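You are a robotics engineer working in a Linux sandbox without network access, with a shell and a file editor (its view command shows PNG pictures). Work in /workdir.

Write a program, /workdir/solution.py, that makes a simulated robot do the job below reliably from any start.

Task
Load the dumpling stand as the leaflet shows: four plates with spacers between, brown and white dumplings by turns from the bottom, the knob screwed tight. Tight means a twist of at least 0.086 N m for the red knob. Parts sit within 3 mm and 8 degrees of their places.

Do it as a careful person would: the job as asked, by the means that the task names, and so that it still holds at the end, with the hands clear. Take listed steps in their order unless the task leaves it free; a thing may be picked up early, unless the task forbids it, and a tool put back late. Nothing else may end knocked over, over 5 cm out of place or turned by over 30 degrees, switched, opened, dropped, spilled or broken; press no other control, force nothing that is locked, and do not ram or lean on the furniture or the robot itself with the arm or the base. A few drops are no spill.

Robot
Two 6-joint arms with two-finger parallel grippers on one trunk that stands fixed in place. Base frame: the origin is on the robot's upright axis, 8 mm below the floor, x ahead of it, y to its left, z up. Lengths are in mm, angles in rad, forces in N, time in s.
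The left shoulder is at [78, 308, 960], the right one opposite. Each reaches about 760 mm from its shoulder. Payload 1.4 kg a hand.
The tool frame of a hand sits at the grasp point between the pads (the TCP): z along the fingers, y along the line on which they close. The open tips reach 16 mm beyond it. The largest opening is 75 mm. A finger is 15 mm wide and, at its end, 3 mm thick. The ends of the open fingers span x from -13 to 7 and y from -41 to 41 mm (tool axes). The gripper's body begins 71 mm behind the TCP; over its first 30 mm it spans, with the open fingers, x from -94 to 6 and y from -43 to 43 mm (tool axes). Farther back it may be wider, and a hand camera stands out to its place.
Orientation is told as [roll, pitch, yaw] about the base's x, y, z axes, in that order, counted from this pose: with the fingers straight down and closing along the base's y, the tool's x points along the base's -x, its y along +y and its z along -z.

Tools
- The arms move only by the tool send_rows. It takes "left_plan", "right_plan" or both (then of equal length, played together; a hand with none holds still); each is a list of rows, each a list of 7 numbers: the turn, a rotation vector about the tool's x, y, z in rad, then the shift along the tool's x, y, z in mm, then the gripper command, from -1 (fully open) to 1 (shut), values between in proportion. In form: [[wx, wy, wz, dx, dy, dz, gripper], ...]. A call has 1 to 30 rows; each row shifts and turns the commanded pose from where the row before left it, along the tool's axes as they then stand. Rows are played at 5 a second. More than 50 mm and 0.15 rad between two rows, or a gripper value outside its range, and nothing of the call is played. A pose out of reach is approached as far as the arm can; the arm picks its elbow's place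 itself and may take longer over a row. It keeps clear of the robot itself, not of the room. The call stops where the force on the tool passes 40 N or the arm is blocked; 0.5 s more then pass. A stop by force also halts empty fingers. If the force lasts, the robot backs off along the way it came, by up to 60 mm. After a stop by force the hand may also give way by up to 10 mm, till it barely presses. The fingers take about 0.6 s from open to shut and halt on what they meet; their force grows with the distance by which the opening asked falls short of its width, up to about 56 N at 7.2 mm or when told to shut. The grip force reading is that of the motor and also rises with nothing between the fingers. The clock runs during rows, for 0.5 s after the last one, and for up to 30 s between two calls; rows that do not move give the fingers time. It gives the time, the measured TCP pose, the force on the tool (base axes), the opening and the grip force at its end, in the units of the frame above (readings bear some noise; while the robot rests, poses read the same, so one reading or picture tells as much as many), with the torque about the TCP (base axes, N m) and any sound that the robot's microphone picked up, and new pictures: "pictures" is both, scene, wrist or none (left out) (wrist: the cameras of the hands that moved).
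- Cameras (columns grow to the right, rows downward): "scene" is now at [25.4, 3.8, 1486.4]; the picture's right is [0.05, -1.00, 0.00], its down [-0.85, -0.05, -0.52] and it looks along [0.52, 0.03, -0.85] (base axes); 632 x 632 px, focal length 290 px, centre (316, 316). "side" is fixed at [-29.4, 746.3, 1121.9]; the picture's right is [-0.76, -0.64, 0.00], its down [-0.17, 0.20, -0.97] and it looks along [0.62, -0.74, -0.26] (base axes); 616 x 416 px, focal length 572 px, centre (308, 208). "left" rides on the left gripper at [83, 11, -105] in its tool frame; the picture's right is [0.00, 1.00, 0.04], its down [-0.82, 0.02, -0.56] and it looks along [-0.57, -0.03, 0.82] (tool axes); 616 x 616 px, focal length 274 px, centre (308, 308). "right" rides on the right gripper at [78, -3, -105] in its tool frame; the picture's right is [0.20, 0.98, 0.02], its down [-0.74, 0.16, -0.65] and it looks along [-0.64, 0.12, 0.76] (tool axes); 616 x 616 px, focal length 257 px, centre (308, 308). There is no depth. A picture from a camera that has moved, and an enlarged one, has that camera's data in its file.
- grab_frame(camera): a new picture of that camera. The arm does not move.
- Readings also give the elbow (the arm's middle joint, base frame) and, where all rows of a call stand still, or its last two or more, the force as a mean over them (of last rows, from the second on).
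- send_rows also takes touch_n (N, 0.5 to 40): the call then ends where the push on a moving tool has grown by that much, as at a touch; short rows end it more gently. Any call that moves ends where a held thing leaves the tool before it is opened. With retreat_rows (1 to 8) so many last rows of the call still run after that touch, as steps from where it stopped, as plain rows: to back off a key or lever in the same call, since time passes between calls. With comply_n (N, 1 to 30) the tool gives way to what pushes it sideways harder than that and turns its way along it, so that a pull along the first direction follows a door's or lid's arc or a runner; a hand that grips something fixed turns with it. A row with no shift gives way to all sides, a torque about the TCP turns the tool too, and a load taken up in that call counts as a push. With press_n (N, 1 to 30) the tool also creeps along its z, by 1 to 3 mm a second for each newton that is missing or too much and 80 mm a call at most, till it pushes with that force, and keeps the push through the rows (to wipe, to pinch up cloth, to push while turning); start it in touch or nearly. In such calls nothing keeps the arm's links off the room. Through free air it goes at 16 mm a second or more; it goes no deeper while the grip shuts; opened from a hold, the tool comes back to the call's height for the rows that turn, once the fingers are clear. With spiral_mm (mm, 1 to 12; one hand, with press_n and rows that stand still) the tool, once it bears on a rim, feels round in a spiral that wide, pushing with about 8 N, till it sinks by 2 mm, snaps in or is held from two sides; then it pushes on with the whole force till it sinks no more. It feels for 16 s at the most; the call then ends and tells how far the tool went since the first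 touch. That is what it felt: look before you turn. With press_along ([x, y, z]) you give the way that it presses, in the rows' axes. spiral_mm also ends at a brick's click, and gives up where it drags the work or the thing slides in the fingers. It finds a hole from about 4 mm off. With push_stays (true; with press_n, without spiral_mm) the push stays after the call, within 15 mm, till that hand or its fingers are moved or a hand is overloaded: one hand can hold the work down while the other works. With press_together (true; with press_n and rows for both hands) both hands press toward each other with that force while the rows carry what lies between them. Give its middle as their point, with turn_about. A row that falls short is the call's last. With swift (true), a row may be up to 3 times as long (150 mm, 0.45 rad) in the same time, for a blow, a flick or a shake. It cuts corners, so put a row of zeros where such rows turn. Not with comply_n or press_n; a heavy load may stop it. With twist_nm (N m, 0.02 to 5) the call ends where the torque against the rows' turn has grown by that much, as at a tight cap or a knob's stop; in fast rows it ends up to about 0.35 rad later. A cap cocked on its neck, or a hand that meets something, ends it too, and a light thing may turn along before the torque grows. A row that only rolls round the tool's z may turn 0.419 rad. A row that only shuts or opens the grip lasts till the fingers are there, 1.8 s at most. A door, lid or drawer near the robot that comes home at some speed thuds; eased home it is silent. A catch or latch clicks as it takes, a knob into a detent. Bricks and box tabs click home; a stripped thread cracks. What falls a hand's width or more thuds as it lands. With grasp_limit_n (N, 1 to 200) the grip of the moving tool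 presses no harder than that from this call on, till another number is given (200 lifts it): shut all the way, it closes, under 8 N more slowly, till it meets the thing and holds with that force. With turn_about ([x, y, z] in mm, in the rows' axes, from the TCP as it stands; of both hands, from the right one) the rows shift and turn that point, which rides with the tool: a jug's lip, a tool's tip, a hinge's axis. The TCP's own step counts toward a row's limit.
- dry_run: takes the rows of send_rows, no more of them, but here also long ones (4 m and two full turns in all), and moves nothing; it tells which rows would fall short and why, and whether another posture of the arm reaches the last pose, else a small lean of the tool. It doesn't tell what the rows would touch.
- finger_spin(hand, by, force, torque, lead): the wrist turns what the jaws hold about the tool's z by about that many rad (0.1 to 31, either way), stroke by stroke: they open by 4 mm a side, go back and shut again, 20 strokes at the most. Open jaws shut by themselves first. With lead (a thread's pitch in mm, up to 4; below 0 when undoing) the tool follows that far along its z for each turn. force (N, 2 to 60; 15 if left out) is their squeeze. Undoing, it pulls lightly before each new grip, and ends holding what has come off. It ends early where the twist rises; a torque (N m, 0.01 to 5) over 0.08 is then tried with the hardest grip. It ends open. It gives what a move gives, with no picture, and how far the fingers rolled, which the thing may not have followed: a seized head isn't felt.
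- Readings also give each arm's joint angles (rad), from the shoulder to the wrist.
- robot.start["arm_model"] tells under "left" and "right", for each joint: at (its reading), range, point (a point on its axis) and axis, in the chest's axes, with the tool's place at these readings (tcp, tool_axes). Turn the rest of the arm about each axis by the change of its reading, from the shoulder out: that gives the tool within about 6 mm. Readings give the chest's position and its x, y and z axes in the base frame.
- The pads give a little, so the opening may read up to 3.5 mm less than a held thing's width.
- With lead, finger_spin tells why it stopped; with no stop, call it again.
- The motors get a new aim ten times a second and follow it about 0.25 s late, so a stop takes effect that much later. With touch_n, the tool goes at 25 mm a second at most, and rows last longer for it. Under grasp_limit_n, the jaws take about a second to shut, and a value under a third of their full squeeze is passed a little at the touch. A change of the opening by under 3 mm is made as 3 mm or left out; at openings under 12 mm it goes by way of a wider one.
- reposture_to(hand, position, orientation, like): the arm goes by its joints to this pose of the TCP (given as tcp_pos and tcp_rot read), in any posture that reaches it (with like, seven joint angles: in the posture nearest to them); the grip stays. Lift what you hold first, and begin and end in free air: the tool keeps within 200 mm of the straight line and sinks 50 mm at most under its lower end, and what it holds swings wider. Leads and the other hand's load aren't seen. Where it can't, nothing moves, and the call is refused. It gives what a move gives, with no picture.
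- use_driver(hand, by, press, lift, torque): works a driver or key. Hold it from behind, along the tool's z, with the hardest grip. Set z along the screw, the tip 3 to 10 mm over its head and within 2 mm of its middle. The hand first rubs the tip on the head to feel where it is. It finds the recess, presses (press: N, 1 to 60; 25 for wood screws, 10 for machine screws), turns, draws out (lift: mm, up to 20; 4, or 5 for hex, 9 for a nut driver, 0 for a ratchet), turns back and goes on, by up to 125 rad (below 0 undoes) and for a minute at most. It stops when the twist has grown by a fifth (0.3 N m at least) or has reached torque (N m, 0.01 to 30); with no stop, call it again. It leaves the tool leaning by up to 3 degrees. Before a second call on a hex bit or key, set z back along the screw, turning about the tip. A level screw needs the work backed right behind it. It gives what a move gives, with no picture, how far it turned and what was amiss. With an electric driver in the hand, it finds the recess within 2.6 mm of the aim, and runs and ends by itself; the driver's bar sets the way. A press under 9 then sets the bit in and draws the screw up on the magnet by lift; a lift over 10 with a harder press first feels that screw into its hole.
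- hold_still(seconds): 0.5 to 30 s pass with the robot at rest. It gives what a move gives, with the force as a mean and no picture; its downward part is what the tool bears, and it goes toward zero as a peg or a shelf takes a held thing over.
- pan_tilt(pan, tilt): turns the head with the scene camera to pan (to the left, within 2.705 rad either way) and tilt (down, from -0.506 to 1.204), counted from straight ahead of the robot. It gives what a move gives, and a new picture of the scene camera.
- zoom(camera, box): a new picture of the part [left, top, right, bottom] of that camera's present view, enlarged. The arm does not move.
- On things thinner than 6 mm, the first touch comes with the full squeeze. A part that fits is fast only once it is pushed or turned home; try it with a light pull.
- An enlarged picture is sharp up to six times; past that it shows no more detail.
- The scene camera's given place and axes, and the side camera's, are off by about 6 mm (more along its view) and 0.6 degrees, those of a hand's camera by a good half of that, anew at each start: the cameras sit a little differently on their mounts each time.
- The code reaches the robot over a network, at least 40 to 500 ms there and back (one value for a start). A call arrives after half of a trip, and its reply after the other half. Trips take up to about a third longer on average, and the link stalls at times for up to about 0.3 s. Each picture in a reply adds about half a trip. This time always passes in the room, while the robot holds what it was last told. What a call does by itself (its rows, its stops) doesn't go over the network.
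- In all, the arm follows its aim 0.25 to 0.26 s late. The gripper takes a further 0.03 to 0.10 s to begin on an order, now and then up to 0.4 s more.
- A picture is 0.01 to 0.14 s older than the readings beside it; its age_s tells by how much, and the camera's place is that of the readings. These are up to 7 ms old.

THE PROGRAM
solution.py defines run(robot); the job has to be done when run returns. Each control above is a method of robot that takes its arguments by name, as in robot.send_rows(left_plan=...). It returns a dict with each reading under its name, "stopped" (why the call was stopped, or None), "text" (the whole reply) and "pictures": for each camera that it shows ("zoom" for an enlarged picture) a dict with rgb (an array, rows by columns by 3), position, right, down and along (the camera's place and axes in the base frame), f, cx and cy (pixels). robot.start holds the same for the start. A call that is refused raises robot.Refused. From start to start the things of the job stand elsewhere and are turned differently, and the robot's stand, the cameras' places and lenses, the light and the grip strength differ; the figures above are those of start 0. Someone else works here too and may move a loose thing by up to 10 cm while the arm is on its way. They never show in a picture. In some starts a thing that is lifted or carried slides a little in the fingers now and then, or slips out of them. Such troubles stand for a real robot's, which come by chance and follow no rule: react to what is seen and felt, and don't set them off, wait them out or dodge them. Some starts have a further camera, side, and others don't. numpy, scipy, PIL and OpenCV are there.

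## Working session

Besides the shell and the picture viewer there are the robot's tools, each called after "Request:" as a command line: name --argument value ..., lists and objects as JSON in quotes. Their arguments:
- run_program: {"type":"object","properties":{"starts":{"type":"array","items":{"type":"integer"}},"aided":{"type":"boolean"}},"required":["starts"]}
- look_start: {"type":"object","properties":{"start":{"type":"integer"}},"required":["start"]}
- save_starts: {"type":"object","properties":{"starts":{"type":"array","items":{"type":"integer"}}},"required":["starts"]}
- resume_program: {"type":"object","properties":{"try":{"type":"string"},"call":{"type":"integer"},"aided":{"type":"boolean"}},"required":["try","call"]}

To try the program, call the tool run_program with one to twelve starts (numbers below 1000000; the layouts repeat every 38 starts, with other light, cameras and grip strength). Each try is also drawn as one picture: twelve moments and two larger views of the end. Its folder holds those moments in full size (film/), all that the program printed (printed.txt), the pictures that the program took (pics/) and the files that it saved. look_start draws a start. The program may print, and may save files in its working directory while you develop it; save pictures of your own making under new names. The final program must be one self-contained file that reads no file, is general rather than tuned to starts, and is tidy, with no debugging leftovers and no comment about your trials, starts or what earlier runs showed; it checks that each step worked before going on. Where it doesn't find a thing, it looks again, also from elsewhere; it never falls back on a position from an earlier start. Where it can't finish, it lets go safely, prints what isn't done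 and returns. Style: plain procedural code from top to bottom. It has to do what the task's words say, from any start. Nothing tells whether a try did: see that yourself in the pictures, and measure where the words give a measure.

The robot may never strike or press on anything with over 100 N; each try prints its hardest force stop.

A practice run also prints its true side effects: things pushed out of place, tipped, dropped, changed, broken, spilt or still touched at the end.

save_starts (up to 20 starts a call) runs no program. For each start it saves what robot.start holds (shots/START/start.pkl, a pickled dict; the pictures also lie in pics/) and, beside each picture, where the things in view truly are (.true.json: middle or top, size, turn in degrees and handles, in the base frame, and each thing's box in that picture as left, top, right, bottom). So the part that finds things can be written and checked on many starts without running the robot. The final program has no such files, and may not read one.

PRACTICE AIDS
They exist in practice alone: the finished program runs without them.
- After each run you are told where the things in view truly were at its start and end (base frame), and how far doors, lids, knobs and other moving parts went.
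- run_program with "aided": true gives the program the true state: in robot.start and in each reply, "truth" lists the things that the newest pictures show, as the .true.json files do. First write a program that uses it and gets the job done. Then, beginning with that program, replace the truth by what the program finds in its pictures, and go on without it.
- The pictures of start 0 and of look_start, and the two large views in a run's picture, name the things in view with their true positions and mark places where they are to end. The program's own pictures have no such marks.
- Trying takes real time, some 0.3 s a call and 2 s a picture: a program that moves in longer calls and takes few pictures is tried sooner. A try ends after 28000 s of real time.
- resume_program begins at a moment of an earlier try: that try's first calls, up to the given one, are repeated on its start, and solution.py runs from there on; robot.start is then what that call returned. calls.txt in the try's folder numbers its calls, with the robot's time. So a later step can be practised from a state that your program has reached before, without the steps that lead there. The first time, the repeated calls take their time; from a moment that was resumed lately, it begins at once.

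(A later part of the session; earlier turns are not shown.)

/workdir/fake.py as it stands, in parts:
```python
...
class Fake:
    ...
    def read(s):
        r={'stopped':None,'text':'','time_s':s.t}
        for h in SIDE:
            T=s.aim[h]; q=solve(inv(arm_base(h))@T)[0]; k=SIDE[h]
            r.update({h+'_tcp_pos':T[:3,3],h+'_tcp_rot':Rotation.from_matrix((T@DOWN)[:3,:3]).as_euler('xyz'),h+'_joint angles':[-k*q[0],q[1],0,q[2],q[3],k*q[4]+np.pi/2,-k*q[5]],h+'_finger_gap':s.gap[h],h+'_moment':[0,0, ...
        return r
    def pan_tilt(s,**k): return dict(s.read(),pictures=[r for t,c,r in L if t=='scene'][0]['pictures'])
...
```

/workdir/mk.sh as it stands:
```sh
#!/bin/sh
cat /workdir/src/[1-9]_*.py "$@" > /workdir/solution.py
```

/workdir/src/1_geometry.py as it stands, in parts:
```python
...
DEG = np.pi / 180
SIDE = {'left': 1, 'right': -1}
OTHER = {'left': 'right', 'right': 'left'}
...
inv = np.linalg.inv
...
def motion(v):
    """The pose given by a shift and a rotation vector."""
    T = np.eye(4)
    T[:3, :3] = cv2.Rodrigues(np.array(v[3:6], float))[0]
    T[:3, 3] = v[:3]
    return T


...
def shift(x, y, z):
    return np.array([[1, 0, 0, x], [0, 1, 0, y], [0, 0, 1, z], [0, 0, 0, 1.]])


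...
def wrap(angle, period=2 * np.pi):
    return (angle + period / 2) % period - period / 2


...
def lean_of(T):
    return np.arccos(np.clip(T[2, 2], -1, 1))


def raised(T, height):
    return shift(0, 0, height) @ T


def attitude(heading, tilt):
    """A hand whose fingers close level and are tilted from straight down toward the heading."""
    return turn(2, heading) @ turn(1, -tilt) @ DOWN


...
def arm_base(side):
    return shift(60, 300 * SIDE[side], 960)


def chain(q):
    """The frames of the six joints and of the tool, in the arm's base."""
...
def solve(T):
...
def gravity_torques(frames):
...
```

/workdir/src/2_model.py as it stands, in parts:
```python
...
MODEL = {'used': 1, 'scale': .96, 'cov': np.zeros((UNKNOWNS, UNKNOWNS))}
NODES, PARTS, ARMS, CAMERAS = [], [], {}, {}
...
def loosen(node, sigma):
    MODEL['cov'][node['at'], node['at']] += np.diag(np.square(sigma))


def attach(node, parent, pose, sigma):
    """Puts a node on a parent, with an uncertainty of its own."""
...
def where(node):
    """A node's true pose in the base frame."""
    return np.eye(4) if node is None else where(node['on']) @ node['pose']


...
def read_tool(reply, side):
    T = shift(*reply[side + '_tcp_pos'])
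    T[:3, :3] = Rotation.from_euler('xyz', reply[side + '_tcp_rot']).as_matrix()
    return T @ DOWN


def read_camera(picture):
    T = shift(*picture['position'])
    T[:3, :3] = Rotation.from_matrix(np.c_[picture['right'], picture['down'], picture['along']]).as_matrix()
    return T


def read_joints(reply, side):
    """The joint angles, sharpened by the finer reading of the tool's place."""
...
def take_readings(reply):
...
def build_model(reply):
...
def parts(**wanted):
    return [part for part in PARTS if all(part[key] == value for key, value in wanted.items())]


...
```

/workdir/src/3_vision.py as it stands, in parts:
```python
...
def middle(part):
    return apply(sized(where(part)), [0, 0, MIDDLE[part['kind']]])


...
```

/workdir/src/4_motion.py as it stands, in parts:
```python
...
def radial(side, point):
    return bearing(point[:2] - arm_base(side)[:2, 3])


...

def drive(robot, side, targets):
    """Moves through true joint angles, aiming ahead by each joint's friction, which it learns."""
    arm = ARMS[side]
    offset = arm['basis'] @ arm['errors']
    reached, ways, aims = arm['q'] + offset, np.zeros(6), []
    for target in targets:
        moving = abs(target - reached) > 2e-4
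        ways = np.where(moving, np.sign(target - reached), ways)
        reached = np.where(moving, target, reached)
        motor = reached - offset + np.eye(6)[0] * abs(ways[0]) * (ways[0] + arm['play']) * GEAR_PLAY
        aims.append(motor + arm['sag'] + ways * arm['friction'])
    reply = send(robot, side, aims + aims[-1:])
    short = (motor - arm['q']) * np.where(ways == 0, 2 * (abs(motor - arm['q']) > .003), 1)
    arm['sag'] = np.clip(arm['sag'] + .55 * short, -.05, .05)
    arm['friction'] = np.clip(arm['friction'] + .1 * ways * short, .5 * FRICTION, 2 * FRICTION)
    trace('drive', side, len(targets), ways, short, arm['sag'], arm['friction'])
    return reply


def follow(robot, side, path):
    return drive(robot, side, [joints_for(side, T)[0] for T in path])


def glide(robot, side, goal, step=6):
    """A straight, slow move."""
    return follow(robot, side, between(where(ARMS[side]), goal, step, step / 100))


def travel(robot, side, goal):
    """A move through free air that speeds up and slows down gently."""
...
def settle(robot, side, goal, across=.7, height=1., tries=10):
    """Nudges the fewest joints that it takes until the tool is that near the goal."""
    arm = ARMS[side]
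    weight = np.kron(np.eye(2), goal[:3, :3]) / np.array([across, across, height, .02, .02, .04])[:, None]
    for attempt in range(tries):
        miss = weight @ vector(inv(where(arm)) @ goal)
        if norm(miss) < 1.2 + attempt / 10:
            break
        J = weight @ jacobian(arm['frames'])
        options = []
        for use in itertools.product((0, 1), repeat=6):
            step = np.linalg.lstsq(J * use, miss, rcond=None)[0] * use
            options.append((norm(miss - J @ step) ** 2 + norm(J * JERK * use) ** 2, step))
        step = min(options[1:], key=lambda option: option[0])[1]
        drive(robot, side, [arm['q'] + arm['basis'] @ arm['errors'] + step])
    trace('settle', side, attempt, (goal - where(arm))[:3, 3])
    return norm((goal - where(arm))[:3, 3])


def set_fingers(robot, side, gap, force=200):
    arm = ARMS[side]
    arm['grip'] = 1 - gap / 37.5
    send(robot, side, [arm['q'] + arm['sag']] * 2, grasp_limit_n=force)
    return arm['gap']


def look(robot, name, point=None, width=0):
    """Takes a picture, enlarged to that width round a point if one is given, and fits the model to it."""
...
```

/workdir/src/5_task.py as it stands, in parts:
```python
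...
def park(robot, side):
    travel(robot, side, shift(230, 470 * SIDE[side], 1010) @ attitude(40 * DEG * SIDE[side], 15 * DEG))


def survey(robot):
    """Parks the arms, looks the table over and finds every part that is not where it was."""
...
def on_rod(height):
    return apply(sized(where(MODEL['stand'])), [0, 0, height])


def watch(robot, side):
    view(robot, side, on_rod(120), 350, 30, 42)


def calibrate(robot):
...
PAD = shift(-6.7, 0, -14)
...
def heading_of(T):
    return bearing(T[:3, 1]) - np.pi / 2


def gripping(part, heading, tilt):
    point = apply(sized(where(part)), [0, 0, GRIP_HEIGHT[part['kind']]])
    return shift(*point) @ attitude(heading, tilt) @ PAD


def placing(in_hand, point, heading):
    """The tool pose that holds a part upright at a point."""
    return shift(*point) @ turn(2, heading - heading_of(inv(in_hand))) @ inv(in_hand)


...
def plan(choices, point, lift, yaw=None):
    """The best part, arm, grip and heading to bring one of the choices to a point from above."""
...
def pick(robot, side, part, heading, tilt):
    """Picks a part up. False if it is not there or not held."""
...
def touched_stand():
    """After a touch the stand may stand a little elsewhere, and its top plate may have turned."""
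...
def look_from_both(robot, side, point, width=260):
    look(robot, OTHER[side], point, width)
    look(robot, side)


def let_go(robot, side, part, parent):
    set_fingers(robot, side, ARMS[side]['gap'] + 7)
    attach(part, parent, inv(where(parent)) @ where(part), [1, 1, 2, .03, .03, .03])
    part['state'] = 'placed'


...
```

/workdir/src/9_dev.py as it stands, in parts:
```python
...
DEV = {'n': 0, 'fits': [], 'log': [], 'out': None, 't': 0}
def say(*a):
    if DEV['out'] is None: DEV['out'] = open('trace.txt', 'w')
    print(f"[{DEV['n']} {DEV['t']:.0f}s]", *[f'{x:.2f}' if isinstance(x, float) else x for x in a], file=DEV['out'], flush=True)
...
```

View /workdir/pics/m.png

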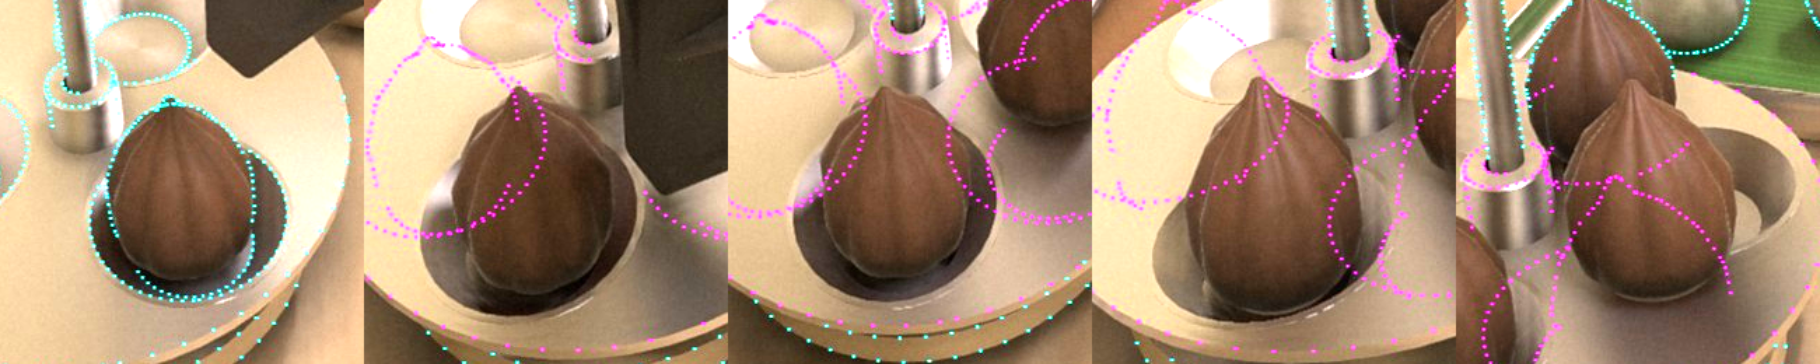

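```bash
cd /workdir && python3 - <<'E'
f='/workdir/src/4_motion.py'; s=open(f).read()
s=s.replace("def drive(robot, side, targets):","def drive(robot, side, targets, learn=.3, **options):").replace("aims + aims[-1:])","aims + aims[-1:], **options)")
s=s.replace("+ .55 * short","+ learn * short").replace("+ .1 * ways * short","+ learn / 5 * ways * short")
s=s.replace("def follow(robot, side, path):","def follow(robot, side, path, **options):").replace("for T in path])\n\n\ndef glide","for T in path], **options)\n\n\ndef glide")
s=s.replace("goal, step=6):","goal, step=6, **options):").replace("step, step / 100))","step, step / 100), **options)")
s=s.replace("arm['errors'] + step])","arm['errors'] + step], .5)")
open(f,'w').write(s)
E
cat > x1.py <<'E'
def _run(robot):
    build_model(robot.start)
    MODEL['tiers'] = []
    picture = take_readings(robot.pan_tilt(pan=0, tilt=1))['pictures']['scene']
    attach(CAMERAS['scene'], None, read_camera(picture), [5, 5, 8, .01, .01, .01])
    survey(robot)
    calibrate(robot)
    side='right'; arm=ARMS[side]
    if on_rod(0)[1]<0:
      for lim,ask in ((1,0),(1.5,0),(2,0),(2.5,0),(3,0),(2,30),(3,32.5)):
        part, side, first, tilt, second = plan(parts(kind='dumpling',state='loose'), on_rod(20)+[-40,-20,0], 30)
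        arm['grip']=1-44/37.5
        travel(robot, side, raised(gripping(part, first, tilt), 30)); look(robot,side)
        glide(robot, side, raised(gripping(part, first, tilt), 2), 4); settle(robot, side, gripping(part, first, tilt), .9, .6)
        look(robot,side,middle(part),80)
        o=[]
        def rd(): r=DEV['last']; o.append((r['time_s'],r['right_finger_gap'],r['right_gripper_force']))
        set_fingers(robot,side,ask,lim); rd()
        for k in range(4): take_readings(robot.hold_still(seconds=.5)); rd()
        T=where(arm); glide(robot,side,raised(T,50),12); rd(); robot.hold_still(seconds=8); rd()
        glide(robot,side,raised(T,3),4); settle(robot,side,raised(T,.5),1,1); rd(); set_fingers(robot,side,46,lim); rd()
        look(robot,side,middle(part),80); glide(robot,side,raised(T,50)); part['state']='done'; say('GRIP',lim,ask,o)
    else:
        part, side, first, tilt, second = plan(parts(kind='knob'), on_rod(185), 30); arm=ARMS[side]
        assert pick(robot, side, part, first, tilt)
        watch(robot,OTHER[side])
        rad=radial(side,on_rod(0)); A=55*DEG; heading=rad+A
        travel(robot, side, placing(part['pose'], on_rod(ROD_TOP + 20), rad))
        look_from_both(robot, side, on_rod(130))
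        settle(robot, side, placing(part['pose'], on_rod(ROD_TOP + 4), rad), .7, 2)
        look_from_both(robot, side, on_rod(ROD_TOP), 170)
        settle(robot, side, placing(part['pose'], on_rod(ROD_TOP), rad), .5, 1.5)
        for z in range(192,176,-3):
            r=glide(robot, side, placing(part['pose'], on_rod(z), rad), 2, learn=0); say('DOWN',z,(where(part)[:3,3]-on_rod(0))/MODEL['scale'],r[side+'_ft_force'])
        look_from_both(robot, side, on_rod(ROD_TOP), 170)
        let_go(robot,side,part,MODEL['stand'])
        def ring(h,dz=0): return shift(*on_rod(part['pose'][2,3]/MODEL['scale']+26+dz))@attitude(h,55*DEG)@PAD
        for k in range(24):
            touched_stand(); loosen(part,[.5,.5,2,.02,.02,0]); look(robot,side); say('KNOB',k,part['pose'][:3,3]/MODEL['scale'],lean_of(part['pose'])/DEG,part['seen'])
            if k==0: park(robot,OTHER[side])
            follow(robot,side,[ring(h) for h in np.linspace(rad+wrap(heading_of(where(arm))-rad),rad+A,16)[1:]]); settle(robot,side,ring(rad+A),1.5,2)
            set_fingers(robot,side,0,30)
            for a,b in ((A,0),(0,-A)):
                r=follow(robot,side,[ring(rad+h,-3) for h in np.linspace(a,b,10)],learn=0); say('TWIST',r[side+'_moment'],r[side+'_ft_force'],(heading_of(where(arm))-rad)/DEG)
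            set_fingers(robot,side,42)
E
./mk.sh x1.py; cat > t5.py <<'E'
from dev import *
for run in ('009_start11','009_start19'):
  L=pickle.load(open(f'runs/{run}/log.pkl','rb'))
  for h in SIDE:
    aim=read_tool(L[0][2],h); q0=read_joints(L[0][2],h); D=[]
    for i,(n,kw,r) in enumerate(L[:114 if '11' in run else 50]):
        if h+'_plan' in kw:
            for row in kw[h+'_plan']: aim=aim@motion(row[3:6]+row[:3])
            q=read_joints(r,h); a=solve(inv(arm_base(h))@aim)[0]; D.append((len(kw[h+'_plan']),(q-q0)*1e3,(a-q)*1e3,gravity_torques(chain(q)))); q0=q
    N,M,G,T=[np.array(x) for x in zip(*D)]
    print(run,h)
    for j in range(6):
        print('  ',j,' | '.join(' '.join(f'{np.mean(G[m,j]):5.1f}±{np.std(G[m,j]):.1f}({m.sum()})' if m.any() else '     -     ' for m in [(s*M[:,j]>lo)&(s*M[:,j]<hi) for lo,hi in((1,12),(12,150),(150,1e4))]) for s in(1,-1)))
E
python3 t5.py
```

```text
009_start11 left
   0   0.9±3.9(7)   4.9±0.0(2)   4.8±2.3(5) |  -4.1±1.5(5)  -1.7±0.0(1)  -1.5±5.2(4)
   1   8.0±5.9(3)  10.7±2.8(9)  16.3±3.7(5) |  -1.0±0.0(1)   9.7±0.0(1)  -2.0±11.1(7)
   2   5.5±0.0(1)   5.7±3.0(11)   1.8±12.0(5) | -12.9±0.0(1) -13.2±0.0(1) -20.3±7.8(5)
   3 -15.8±0.0(1)   5.1±0.0(1)   1.5±10.9(5) | -14.1±16.8(4) -18.6±7.1(13)  -6.6±12.2(5)
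   4   2.9±1.6(5)   0.2±5.2(4)  -1.9±11.2(2) |  -4.0±2.9(8)  -8.7±3.7(4) -10.3±0.9(3)
   5   2.9±4.0(10)   5.5±4.3(4)   7.9±4.4(2) |  -4.4±1.9(6)   8.0±0.0(1)  -6.6±0.9(4)
009_start11 right
   0   4.0±3.3(7)   6.1±1.7(8)   3.1±2.0(3) |  -0.3±3.4(9)      -       -4.6±1.3(6)
   1   3.0±7.0(2)  11.2±3.8(14)  10.1±2.1(3) |      -        0.3±12.1(5) -11.1±3.3(6)
   2  -1.9±11.6(2)   4.2±5.3(7)   0.2±9.4(6) |  -2.9±1.2(2)  -9.9±3.8(6) -10.7±2.8(4)
   3   6.3±7.7(3)   8.3±13.1(6)   9.0±5.9(4) |   0.8±0.3(2)  -7.3±10.0(12)  -5.7±6.3(7)
   4   5.4±5.7(5)   6.0±1.0(4)  10.6±0.6(3) |  -7.5±5.1(8)  -5.9±6.1(5)  -9.2±2.8(6)
   5   3.6±2.8(8)   3.4±7.9(3)   7.6±1.9(6) |  -2.5±1.5(3)  -5.4±3.6(5)  -7.4±2.5(3)
009_start19 left
   0  -3.9±0.1(2)   4.5±0.0(1)   5.4±1.9(4) |  -4.3±2.3(4)  -7.6±0.0(1)  -5.6±2.1(4)
   1  10.3±1.7(4)   9.8±2.8(3)   8.8±2.0(3) |  -2.0±0.0(1)   5.8±0.0(1)  -4.7±11.0(4)
   2   4.4±7.1(3)  -7.4±9.1(3)  -3.0±9.2(3) |  -1.5±0.0(1)  -9.4±2.5(3) -12.4±1.1(2)
   3  -1.6±4.6(4)  11.7±0.0(1)   1.9±5.6(4) | -18.1±8.1(5) -18.8±6.9(4) -11.0±3.9(3)
   4   2.7±2.4(3)   4.4±6.2(2)   9.7±4.2(3) |   1.1±6.0(5)  -6.4±3.1(3)  -9.1±0.4(2)
   5   1.4±1.8(5)   3.5±0.0(1)   4.4±7.5(4) |  -4.5±2.3(7)  -1.3±5.9(2)  -8.2±1.6(3)
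009_start19 right
   0      -           -        6.1±0.5(2) |      -       -1.0±0.0(1)  -5.5±1.0(3)
   1      -       10.3±0.0(1)  11.8±0.1(2) |      -           -       -6.0±9.7(3)
   2      -        7.0±0.0(1)  -2.7±4.3(2) |      -       -8.9±2.6(2)  -3.9±0.0(1)
   3      -           -        3.1±3.2(2) |      -       -3.0±3.0(2)  -4.7±5.6(2)
   4      -        5.5±0.0(1)   4.9±0.7(2) |   0.4±0.0(1)   2.5±0.0(1)  -7.1±0.0(1)
   5      -       -3.4±0.0(1)   7.1±3.2(2) |      -       -3.1±0.9(2)  -6.6±0.0(1)
```

Request:
run_program --starts '[11,16]' --aided true

```text
start 11: the program ran to its end; ended at 270 s after 128 calls; force stops 0; side effects: stand dumpling is still touched; picture: runs/010_start11/film.png
truly, at the start (base frame, mm): stand foot middle [539.0, -97.0, 836.0], turned -98.0 degrees; steamer plate middle [543.0, 88.0, 754.0], turned 48.0 degrees; brown dumpling middle [479.0, -413.0, 765.0], turned -31.0 degrees; brown dumpling middle [418.0, -396.0, 765.0], turned -117.0 degrees; brown dumpling middle [356.0, -407.0, 765.0], turned 65.0 degrees; black spacer middle [380.0, -20.0, 753.0], turned 141.0 degrees; steamer plate middle [548.0, 253.0, 754.0], turned -119.0 degrees; white dumpling middle [513.0, -299.0, 765.0], turned 121.0 degrees; white dumpling middle [443.0, -295.0, 765.0], turned 36.0 degrees; white dumpling middle [363.0, -272.0, 765.0], turned 89.0 degrees; black spacer middle [370.0, -67.0, 753.0], turned 131.0 degrees; steamer plate middle [395.0, 99.0, 754.0], turned 104.0 degrees; brown dumpling middle [494.0, -369.0, 765.0], turned -155.0 degrees; brown dumpling middle [439.0, -349.0, 765.0], turned -138.0 degrees; brown dumpling middle [384.0, -335.0, 765.0], turned 64.0 degrees; black spacer middle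 [372.0, -120.0, 753.0], turned -107.0 degrees
truly, at the end (base frame, mm): stand foot middle [539.0, -97.0, 836.0], turned -98.0 degrees; steamer plate middle [543.0, 88.0, 754.0], turned 48.0 degrees; brown dumpling middle [479.0, -413.0, 765.0], turned -31.0 degrees; brown dumpling middle [418.0, -396.0, 765.0], turned -117.0 degrees; brown dumpling middle [356.0, -407.0, 765.0], turned 65.0 degrees; black spacer middle [380.0, -20.0, 753.0], turned 141.0 degrees; steamer plate middle [548.0, 253.0, 754.0], turned -119.0 degrees; white dumpling middle [513.0, -301.0, 765.0], turned 116.0 degrees; white dumpling middle [442.0, -297.0, 765.0], turned 36.0 degrees; white dumpling middle [364.0, -272.0, 765.0], turned 89.0 degrees; black spacer middle [370.0, -67.0, 753.0], turned 131.0 degrees; steamer plate middle [395.0, 99.0, 754.0], turned 104.0 degrees; brown dumpling middle [494.0, -369.0, 765.0], turned -155.0 degrees; brown dumpling middle [439.0, -349.0, 765.0], turned -138.0 degrees; brown dumpling middle [384.0, -337.0, 765.0], turned 64.0 degrees; black spacer middle [372.0, -120.0, 753.0], turned -107.0 degrees
RuntimeError: the right arm was stopped: stopped in row 1 (right hand): the held thing left the tool; the commanded pose is now the measured one

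start 16: the program ran to its end; ended at 403 s after 205 calls; force stops 0; side effects: none; picture: runs/010_start16/film.png
truly, at the start (base frame, mm): stand foot middle [454.0, 82.0, 847.0], turned -93.0 degrees; steamer plate middle [492.0, 269.0, 763.0], turned -126.0 degrees; brown dumpling middle [502.0, -232.0, 773.0], turned -100.0 degrees; brown dumpling middle [439.0, -239.0, 773.0], turned -38.0 degrees; brown dumpling middle [387.0, -261.0, 773.0], turned 142.0 degrees; black spacer middle [339.0, 166.0, 762.0], turned 102.0 degrees; steamer plate middle [483.0, 425.0, 763.0], turned 151.0 degrees; white dumpling middle [496.0, -108.0, 773.0], turned -107.0 degrees; white dumpling middle [443.0, -108.0, 773.0], turned -49.0 degrees; white dumpling middle [382.0, -125.0, 773.0], turned -95.0 degrees; black spacer middle [357.0, 108.0, 762.0], turned 54.0 degrees; steamer plate middle [328.0, 271.0, 763.0], turned -161.0 degrees; brown dumpling middle [526.0, -168.0, 773.0], turned -115.0 degrees; brown dumpling middle [456.0, -184.0, 773.0], turned -65.0 degrees; brown dumpling middle [369.0, -183.0, 773.0], turned -26.0 degrees; black spacer middle [366.0, 49.0, 762.0], turned 54.0 degrees
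truly, at the end (base frame, mm): stand foot middle [467.0, 104.0, 847.0], turned 127.0 degrees; steamer plate middle [492.0, 269.0, 763.0], turned -126.0 degrees; brown dumpling middle [502.0, -232.0, 773.0], turned -100.0 degrees; brown dumpling middle [439.0, -239.0, 773.0], turned -38.0 degrees; brown dumpling middle [387.0, -261.0, 773.0], turned 142.0 degrees; black spacer middle [339.0, 166.0, 762.0], turned 102.0 degrees; steamer plate middle [483.0, 425.0, 763.0], turned 151.0 degrees; white dumpling middle [496.0, -108.0, 773.0], turned -107.0 degrees; white dumpling middle [443.0, -107.0, 773.0], turned -49.0 degrees; white dumpling middle [382.0, -125.0, 773.0], turned -95.0 degrees; black spacer middle [357.0, 108.0, 762.0], turned 54.0 degrees; steamer plate middle [328.0, 271.0, 763.0], turned -161.0 degrees; brown dumpling middle [526.0, -168.0, 773.0], turned -115.0 degrees; brown dumpling middle [456.0, -184.0, 773.0], turned -65.0 degrees; brown dumpling middle [369.0, -183.0, 773.0], turned -26.0 degrees; black spacer middle [366.0, 49.0, 762.0], turned 54.0 degrees
```

```bash
cd /workdir && ls && wc -l src/* && cat src/1_geometry.py src/2_model.py
```

```text
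C0.pkl
C13.pkl
C4.pkl
C8.pkl
V4.pkl
an.py
ba1.py
base.py
cal1.py
cal2.py
cal3.py
dev.py
dims.py
fake.py
kin.py
mk.sh
mont.py
pics
runs
shots
solution.py
src
start0
t1.py
t2.py
t3.py
t4.py
t5.py
tr.sh
vis0.py
x1.py
  211 src/1_geometry.py
  151 src/2_model.py
  298 src/3_vision.py
  183 src/4_motion.py
  273 src/5_task.py
   48 src/9_dev.py
 1164 total
"""Loads the dumpling stand: plate, three dumplings and spacer, tier by tier, then screws the knob on.

Cameras, arms and parts are nodes of one model with a common covariance. Every picture refines it by
fitting the parts' outlines, which also calibrates the arms. Lengths are in mm, angles in rad.
"""
import itertools

import cv2
import numpy as np
from scipy.spatial import ConvexHull
from scipy.spatial.transform import Rotation

DEG = np.pi / 180
SIDE = {'left': 1, 'right': -1}
OTHER = {'left': 'right', 'right': 'left'}
RNG = np.random.default_rng(0)
norm = np.linalg.norm
inv = np.linalg.inv


# ---------------------------------------------------------------- poses and kinematics

JOINT_AXES = (2, 1, 1, 1, 2, 0)
LINKS = ((20, 0, 0), (0, 0, 264), (245, 0, 60), (74, 0, 0), (0, 0, 0), (166.3, 0, -44))
JOINT_LIMITS = np.array([1.7, 1.5, 3.05, 1.536, 1.536, 2.06])
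GEAR_PLAY = .0035
DOWN = np.diag([-1., 1, -1, 1])


def motion(v):
    """The pose given by a shift and a rotation vector."""
    T = np.eye(4)
    T[:3, :3] = cv2.Rodrigues(np.array(v[3:6], float))[0]
    T[:3, 3] = v[:3]
    return T


def vector(T):
    return np.r_[T[:3, 3], cv2.Rodrigues(T[:3, :3].copy())[0].ravel()]


def shift(x, y, z):
    return np.array([[1, 0, 0, x], [0, 1, 0, y], [0, 0, 1, z], [0, 0, 0, 1.]])


def turn(axis, angle):
    T = np.eye(4)
    i, j = (axis + 1) % 3, (axis + 2) % 3
    T[i, i] = T[j, j] = np.cos(angle)
    T[j, i] = np.sin(angle)
    T[i, j] = -T[j, i]
    return T


def apply(T, points):
    return np.asarray(points) @ T[:3, :3].T + T[:3, 3]


def adjoint(T):
    x, y, z = T[:3, 3]
    A = np.zeros((6, 6))
    A[:3, :3] = A[3:, 3:] = T[:3, :3]
    A[:3, 3:] = np.array([[0, -z, y], [z, 0, -x], [-y, x, 0]]) @ T[:3, :3]
    return A


def wrap(angle, period=2 * np.pi):
    return (angle + period / 2) % period - period / 2


def bearing(v):
    return np.arctan2(v[1], v[0])


def lean_of(T):
    return np.arccos(np.clip(T[2, 2], -1, 1))


def raised(T, height):
    return shift(0, 0, height) @ T


def attitude(heading, tilt):
    """A hand whose fingers close level and are tilted from straight down toward the heading."""
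    return turn(2, heading) @ turn(1, -tilt) @ DOWN


def between(A, B, step, angle=0.12):
    """Poses along the straight way from A to B, without A."""
    v = vector(inv(A) @ B)
    n = int(max(norm(v[:3]) / step, norm(v[3:]) / angle)) + 1
    return [A @ motion(v * k / n) for k in range(1, n + 1)]


def arm_base(side):
    return shift(60, 300 * SIDE[side], 960)


def chain(q):
    """The frames of the six joints and of the tool, in the arm's base."""
    T = np.eye(4)
    frames = []
    for axis, angle, link in zip(JOINT_AXES, q - [0, 0, np.pi / 2, 0, 0, 0], LINKS):
        frames.append(T @ turn(axis, angle))
        T = frames[-1] @ shift(*link)
    return frames + [T @ turn(1, np.pi / 2)]


def jacobian(frames):
    back = inv(frames[6])
    return np.array([adjoint(back @ F)[:, 3 + axis] for F, axis in zip(frames, JOINT_AXES)]).T


def solve(T):
    """The joint angles for a tool pose in the arm's base, and how far the arm is from full stretch."""
    wrist = apply(T, [-44, 0, -166.3])
    swing = bearing(wrist)
    R = turn(2, -swing) @ T
    yaw = np.arcsin(np.clip(R[1, 2], -1, 1))
    pitch = np.arctan2(-R[0, 2], -R[2, 2]) + np.pi / 2
    rest = turn(2, -yaw) @ turn(1, -pitch) @ R
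    roll = np.arctan2(rest[2, 1], rest[1, 1])
    out, up = norm(wrist[:2]) - 20 - 74 * np.cos(pitch), wrist[2] + 74 * np.sin(pitch)
    upper, fore, span = 264, np.hypot(245, 60), np.hypot(out, up)
    bend = np.arccos(np.clip((span ** 2 - upper ** 2 - fore ** 2) / (2 * upper * fore), -1, 1))
    shoulder = np.arctan2(out, up) - np.arctan2(fore * np.sin(bend), upper + fore * np.cos(bend))
    elbow = bend + np.arctan2(60, 245)
    nod = pitch + np.pi / 2 - shoulder - elbow
    return np.array([swing, shoulder, elbow, nod, yaw, roll]), (upper + fore - span) / 120


def gravity_torques(frames):
    torques = np.zeros(6)
    origins = np.array([F[:3, 3] for F in frames[:6]])
    axes = np.array([F[:3, axis] for F, axis in zip(frames, JOINT_AXES)])
    for joint, mass, centre in ((1, 1.3, (0, 0, 132)), (2, .95, (122, 0, 30)), (3, .83, (70, 0, 30)),
                                (5, .6, (81, 0, 0))):
        lever = apply(frames[joint], centre) - origins
        torques[:joint + 1] += (9.81e-3 * mass * (lever[:, 0] * axes[:, 1] - lever[:, 1] * axes[:, 0]))[:joint + 1]
    return torques


# ---------------------------------------------------------------- shapes at full size

ROD_TOP, COLLAR_TOP, WELL_RING, WELL_FLOOR, TRAY_FLOOR, TRAY_RIM = 195, 15.6, 40, 2.8, 4, 14
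HEIGHT = {'stand': ROD_TOP, 'plate': 24, 'spacer': 22, 'knob': 42.2, 'dumpling': 36.6}
RADIUS = {'stand': 56.5, 'plate': 69, 'spacer': 9, 'knob': 15.5, 'dumpling': 18}
MIDDLE = {'stand': 6, 'plate': 11, 'spacer': 11, 'knob': 23, 'dumpling': 14}
ROUGHNESS = {'stand': .15, 'plate': .2, 'spacer': .15, 'knob': .45, 'dumpling': .55}
WELLS = [turn(2, k * 120 * DEG) @ shift(WELL_RING, 0, 0) for k in range(3)]

# Turned profiles as (radius, height, mark). A ring marked 1 shows as a silhouette, 2 as a ridge, 3 as a groove.
BUN = [(0, 0, 0), (13, 0, 1), (16.1, 3.1, 1), (17.8, 8.3, 1), (18, 14.5, 1), (15.5, 20.7, 1), (10.5, 27, 1),
       (4.4, 32.1, 1), (1.4, 36.6, 1), (0, 36.6, 0)]
PROFILES = {
    'stand': [((0, 0, 0), [(0, 0, 0), (56.5, 0, 1), (56.5, 6.3, 2), (13, 8.5, 3), (11.1, 15.6, 2), (4, 15.6, 0),
                           (4, 191, 1), (2, 195, 1), (0, 195, 0)])],
    'plate': [((0, 0, 0), [(0, 10, 0), (69, 10, 0), (69, 11, 2), (9, 11, 0), (9, 23.7, 2), (4.6, 24, 2),
                           (4.6, 23.9, 0)])]
    + [(well[:3, 3], [(26, 11, 0), (24, 11, 2), (15, WELL_FLOOR, 3), (0, WELL_FLOOR, 0)]) for well in WELLS],
    'spacer': [((0, 0, 0), [(0, 0, 0), (9, .3, 1), (9, 21.7, 2), (4.6, 22, 2), (4.6, 21.9, 0)])],
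    'knob': [((0, 0, 0), [(0, 0, 0), (11, 0, 1), (11, 23, 0), (15.5, 26, 1), (15.5, 38.7, 1), (12.2, 42.2, 1),
                          (0, 42.2, 0)])],
    'dumpling': [((0, 0, 0), BUN)],
}


def rings(profile):
    """Points on circles round the z axis."""
    return np.array([(r * np.cos(a), r * np.sin(a), z) for r, z, *_ in profile
                     for a in np.linspace(0, 2 * np.pi, int(8 + r / 2), endpoint=False)])


def solid(points):
    """A convex body: its corners, its face planes and a ball round it."""
    points = np.array(points, float)
    hull = ConvexHull(points)
    centre = (points.min(0) + points.max(0)) / 2
    return {'corners': points[hull.vertices], 'planes': np.unique(hull.equations.round(3), axis=0),
            'centre': centre, 'reach': norm(points - centre, axis=1).max()}


def box(xs, ys, zs):
    return solid(list(itertools.product(xs, ys, zs)))


def cylinder(r, low, high):
    return solid(rings([(r, low), (r, high)]))


SOLIDS = {
    'stand': [cylinder(56.5, 0, 6.3), cylinder(11.5, 0, COLLAR_TOP), cylinder(4, 0, 193)],
    'plate': [cylinder(69, 9.5, 11), cylinder(9, 0, 24)]
    + [solid(apply(well, rings([(16, 2), (24, 10)]))) for well in WELLS],
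    'spacer': [cylinder(9, 0, 22)],
    'knob': [cylinder(11, 0, 26), solid(rings([(11, 23), (15.5, 26), (15.5, 38.7), (12.2, 42.2)]))],
    'dumpling': [solid(rings([(13, 0), (18, 7), (17.5, 17), (1, 36.6)]))],
}
SKINS = {
    'stand': rings([(56.5, 6.3), (35, 7), (12, COLLAR_TOP)] + [(4, z) for z in range(27, ROD_TOP + 1, 8)]),
    'plate': np.vstack([rings([(69, 11), (9, 18), (9, 24)])] + [apply(well, rings([(24, 11)])) for well in WELLS]),
    'spacer': rings([(9, 8), (9, 15), (9, 22)]),
    'knob': rings([(11, 0), (11, 12), (15.5, 26), (15.5, 38.7), (12, 42.2)]),
    'dumpling': rings(BUN[1:-1]),
}

# The hand in the tool frame. A finger is given as (x, z, thickness).
FINGER = [(7, 16, 3), (-5, 16, 3), (7, -10, 8), (7, -30, 16), (7, -50, 27), (7, -71, 27), (-45, -28, 16),
          (-94, -71, 27)]
HAND = [box((-94, 6), (-45, 45), (-71, -90)), box((-75, -13), (-31, 31), (-90, -200)),
        box((-20, 80), (-12, 12), (-110, -130))]


# ---------------------------------------------------------------- the model of arms, cameras and parts

UNKNOWNS = 215
MODEL = {'used': 1, 'scale': .96, 'cov': np.zeros((UNKNOWNS, UNKNOWNS))}
NODES, PARTS, ARMS, CAMERAS = [], [], {}, {}

# An arm's unknowns: joint offsets, sag under gravity, gear play, and a rest that changes with the posture.
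ARM_MEAN = np.r_[np.zeros(6), .0008, .0005, .007, .007, GEAR_PLAY, 0, np.zeros(6)]
ARM_REST = np.array([.002, .001, .001, .002, .003, .003])
ARM_SIGMA = np.r_[.012, .012, .006, .01, .05, .05, .001, .001, .004, .004, .0015, .003, ARM_REST]


def new_node(size=6, **fields):
    node = dict(fields, at=slice(MODEL['used'], MODEL['used'] + size))
    MODEL['used'] += size
    NODES.append(node)
    return node


def loosen(node, sigma):
    MODEL['cov'][node['at'], node['at']] += np.diag(np.square(sigma))


def attach(node, parent, pose, sigma):
    """Puts a node on a parent, with an uncertainty of its own."""
    node.update(on=parent, pose=pose)
    MODEL['cov'][node['at']] = 0
    MODEL['cov'][:, node['at']] = 0
    loosen(node, sigma)
    return node


def error_basis(arm, q):
    torques = gravity_torques(chain(q))
    one = np.eye(6)
    return np.c_[one, np.diag(torques)[:, 1:5], one[0] * arm['play'], one[4] * np.tanh(torques[4] / .05), one]


def where(node):
    """A node's true pose in the base frame."""
    return np.eye(4) if node is None else where(node['on']) @ node['pose']


def sensitivity(node):
    """How a node moves, in its own axes, with each unknown."""
    if node is None:
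        return np.zeros((6, UNKNOWNS))
    J = adjoint(inv(node['pose'])) @ sensitivity(node['on'])
    J[:, node['at']] = jacobian(node['frames']) @ node['basis'] if 'errors' in node else np.eye(6)
    return J


def pose_arm(arm):
    arm['frames'] = chain(arm['q'] + arm['basis'] @ arm['errors'])
    arm['pose'] = arm['frames'][6]


def absorb(G, prior, information, step):
    """Takes in a fit: G maps the unknowns to its variables, which moved by step from their prior."""
    gain = MODEL['cov'] @ G.T
    change = gain @ np.linalg.solve(prior, step)
    cov = MODEL['cov'] - gain @ np.linalg.solve(np.eye(len(G)) + information @ prior, information) @ gain.T
    MODEL['cov'] = (cov + cov.T) / 2
    MODEL['scale'] += change[0]
    for node in NODES:
        if 'errors' in node:
            node['errors'] += change[node['at']]
            pose_arm(node)
        else:
            node['pose'] = node['pose'] @ motion(change[node['at']])


def read_tool(reply, side):
    T = shift(*reply[side + '_tcp_pos'])
    T[:3, :3] = Rotation.from_euler('xyz', reply[side + '_tcp_rot']).as_matrix()
    return T @ DOWN


def read_camera(picture):
    T = shift(*picture['position'])
    T[:3, :3] = Rotation.from_matrix(np.c_[picture['right'], picture['down'], picture['along']]).as_matrix()
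    return T


def read_joints(reply, side):
    """The joint angles, sharpened by the finer reading of the tool's place."""
    j, s = reply[side + '_joint angles'], SIDE[side]
    q = np.array([-s * j[0], j[1], j[3], j[4], s * (j[5] - np.pi / 2), -s * j[6]])
    frames = chain(q)
    weight = np.repeat([.01, 1], 3)
    J = weight[:, None] * jacobian(frames)
    miss = weight * vector(inv(arm_base(side) @ frames[6]) @ read_tool(reply, side))
    return q + np.linalg.solve(np.eye(6) + J.T @ J, J.T @ miss)


def take_readings(reply):
    for side, arm in ARMS.items():
        q = read_joints(reply, side)
        play = np.clip(arm['play'] - (q[0] - arm['q'][0]) / GEAR_PLAY, -1, 1)
        keep = np.exp(-norm(q - arm['q']) / .8 - np.eye(6)[0] * abs(play - arm['play']) / 15)
        rest = slice(arm['at'].stop - 6, arm['at'].stop)
        MODEL['cov'][rest] *= keep[:, None]
        MODEL['cov'][:, rest] *= keep
        MODEL['cov'][rest, rest] += np.diag((1 - keep ** 2) * ARM_REST ** 2)
        arm['errors'][-6:] *= keep
        arm.update(q=q, play=play, gap=reply[side + '_finger_gap'])
        arm['basis'] = error_basis(arm, q)
        pose_arm(arm)
    return reply


def build_model(reply):
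    MODEL['cov'][0, 0] = .04 ** 2
    MODEL['board'] = attach(new_node(), None, shift(0, 0, 746), [0, 0, 15, 0, 0, 0])
    for side in SIDE:
        base = attach(new_node(), None, arm_base(side), [6, 6, 6, .012, .015, 0])
        q = read_joints(reply, side)
        arm = new_node(len(ARM_MEAN), side=side, errors=ARM_MEAN.copy(), q=q, play=0, grip=-1,
                       aim=read_tool(reply, side), sag=np.zeros(6), friction=FRICTION)
        ARMS[side] = attach(arm, base, np.eye(4), ARM_SIGMA)
        mount = inv(read_tool(reply, side)) @ read_camera(reply['pictures'][side])
        CAMERAS[side] = attach(new_node(), arm, mount, np.repeat([2.5, .004], 3))
    CAMERAS['scene'] = attach(new_node(), None, read_camera(reply['pictures']['scene']), np.zeros(6))
    for kind, colour, count in (('plate', 'steel', 4), ('stand', 'steel', 1), ('dumpling', 'brown', 6),
                                ('dumpling', 'white', 6), ('knob', 'red', 1), ('spacer', 'black', 3)):
        for _ in range(count):
            PARTS.append(new_node(kind=kind, colour=colour, state='missing', on=None, pose=np.eye(4)))
    MODEL.update(stand=parts(kind='stand')[0], views=reply['pictures'], tray=np.zeros((0, 3)))
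    take_readings(reply)


def parts(**wanted):
    return [part for part in PARTS if all(part[key] == value for key, value in wanted.items())]


def known_parts():
    return [part for part in PARTS if part['state'] != 'missing']


def sized(T):
    """A part's pose, made to take points of the full-size shape."""
    return T @ np.diag([MODEL['scale']] * 3 + [1])


def hand_solids(side, gap):
    fingers = [solid([(x, sign * (gap / 2 + y), z) for x, z, thick in FINGER for y in (0, thick)])
               for sign in (1, -1)]
    camera = solid(apply(CAMERAS[side]['pose'], list(itertools.product((-12, 12), (-12, 12), (-26, -1)))))
    return fingers + HAND + [camera]
```

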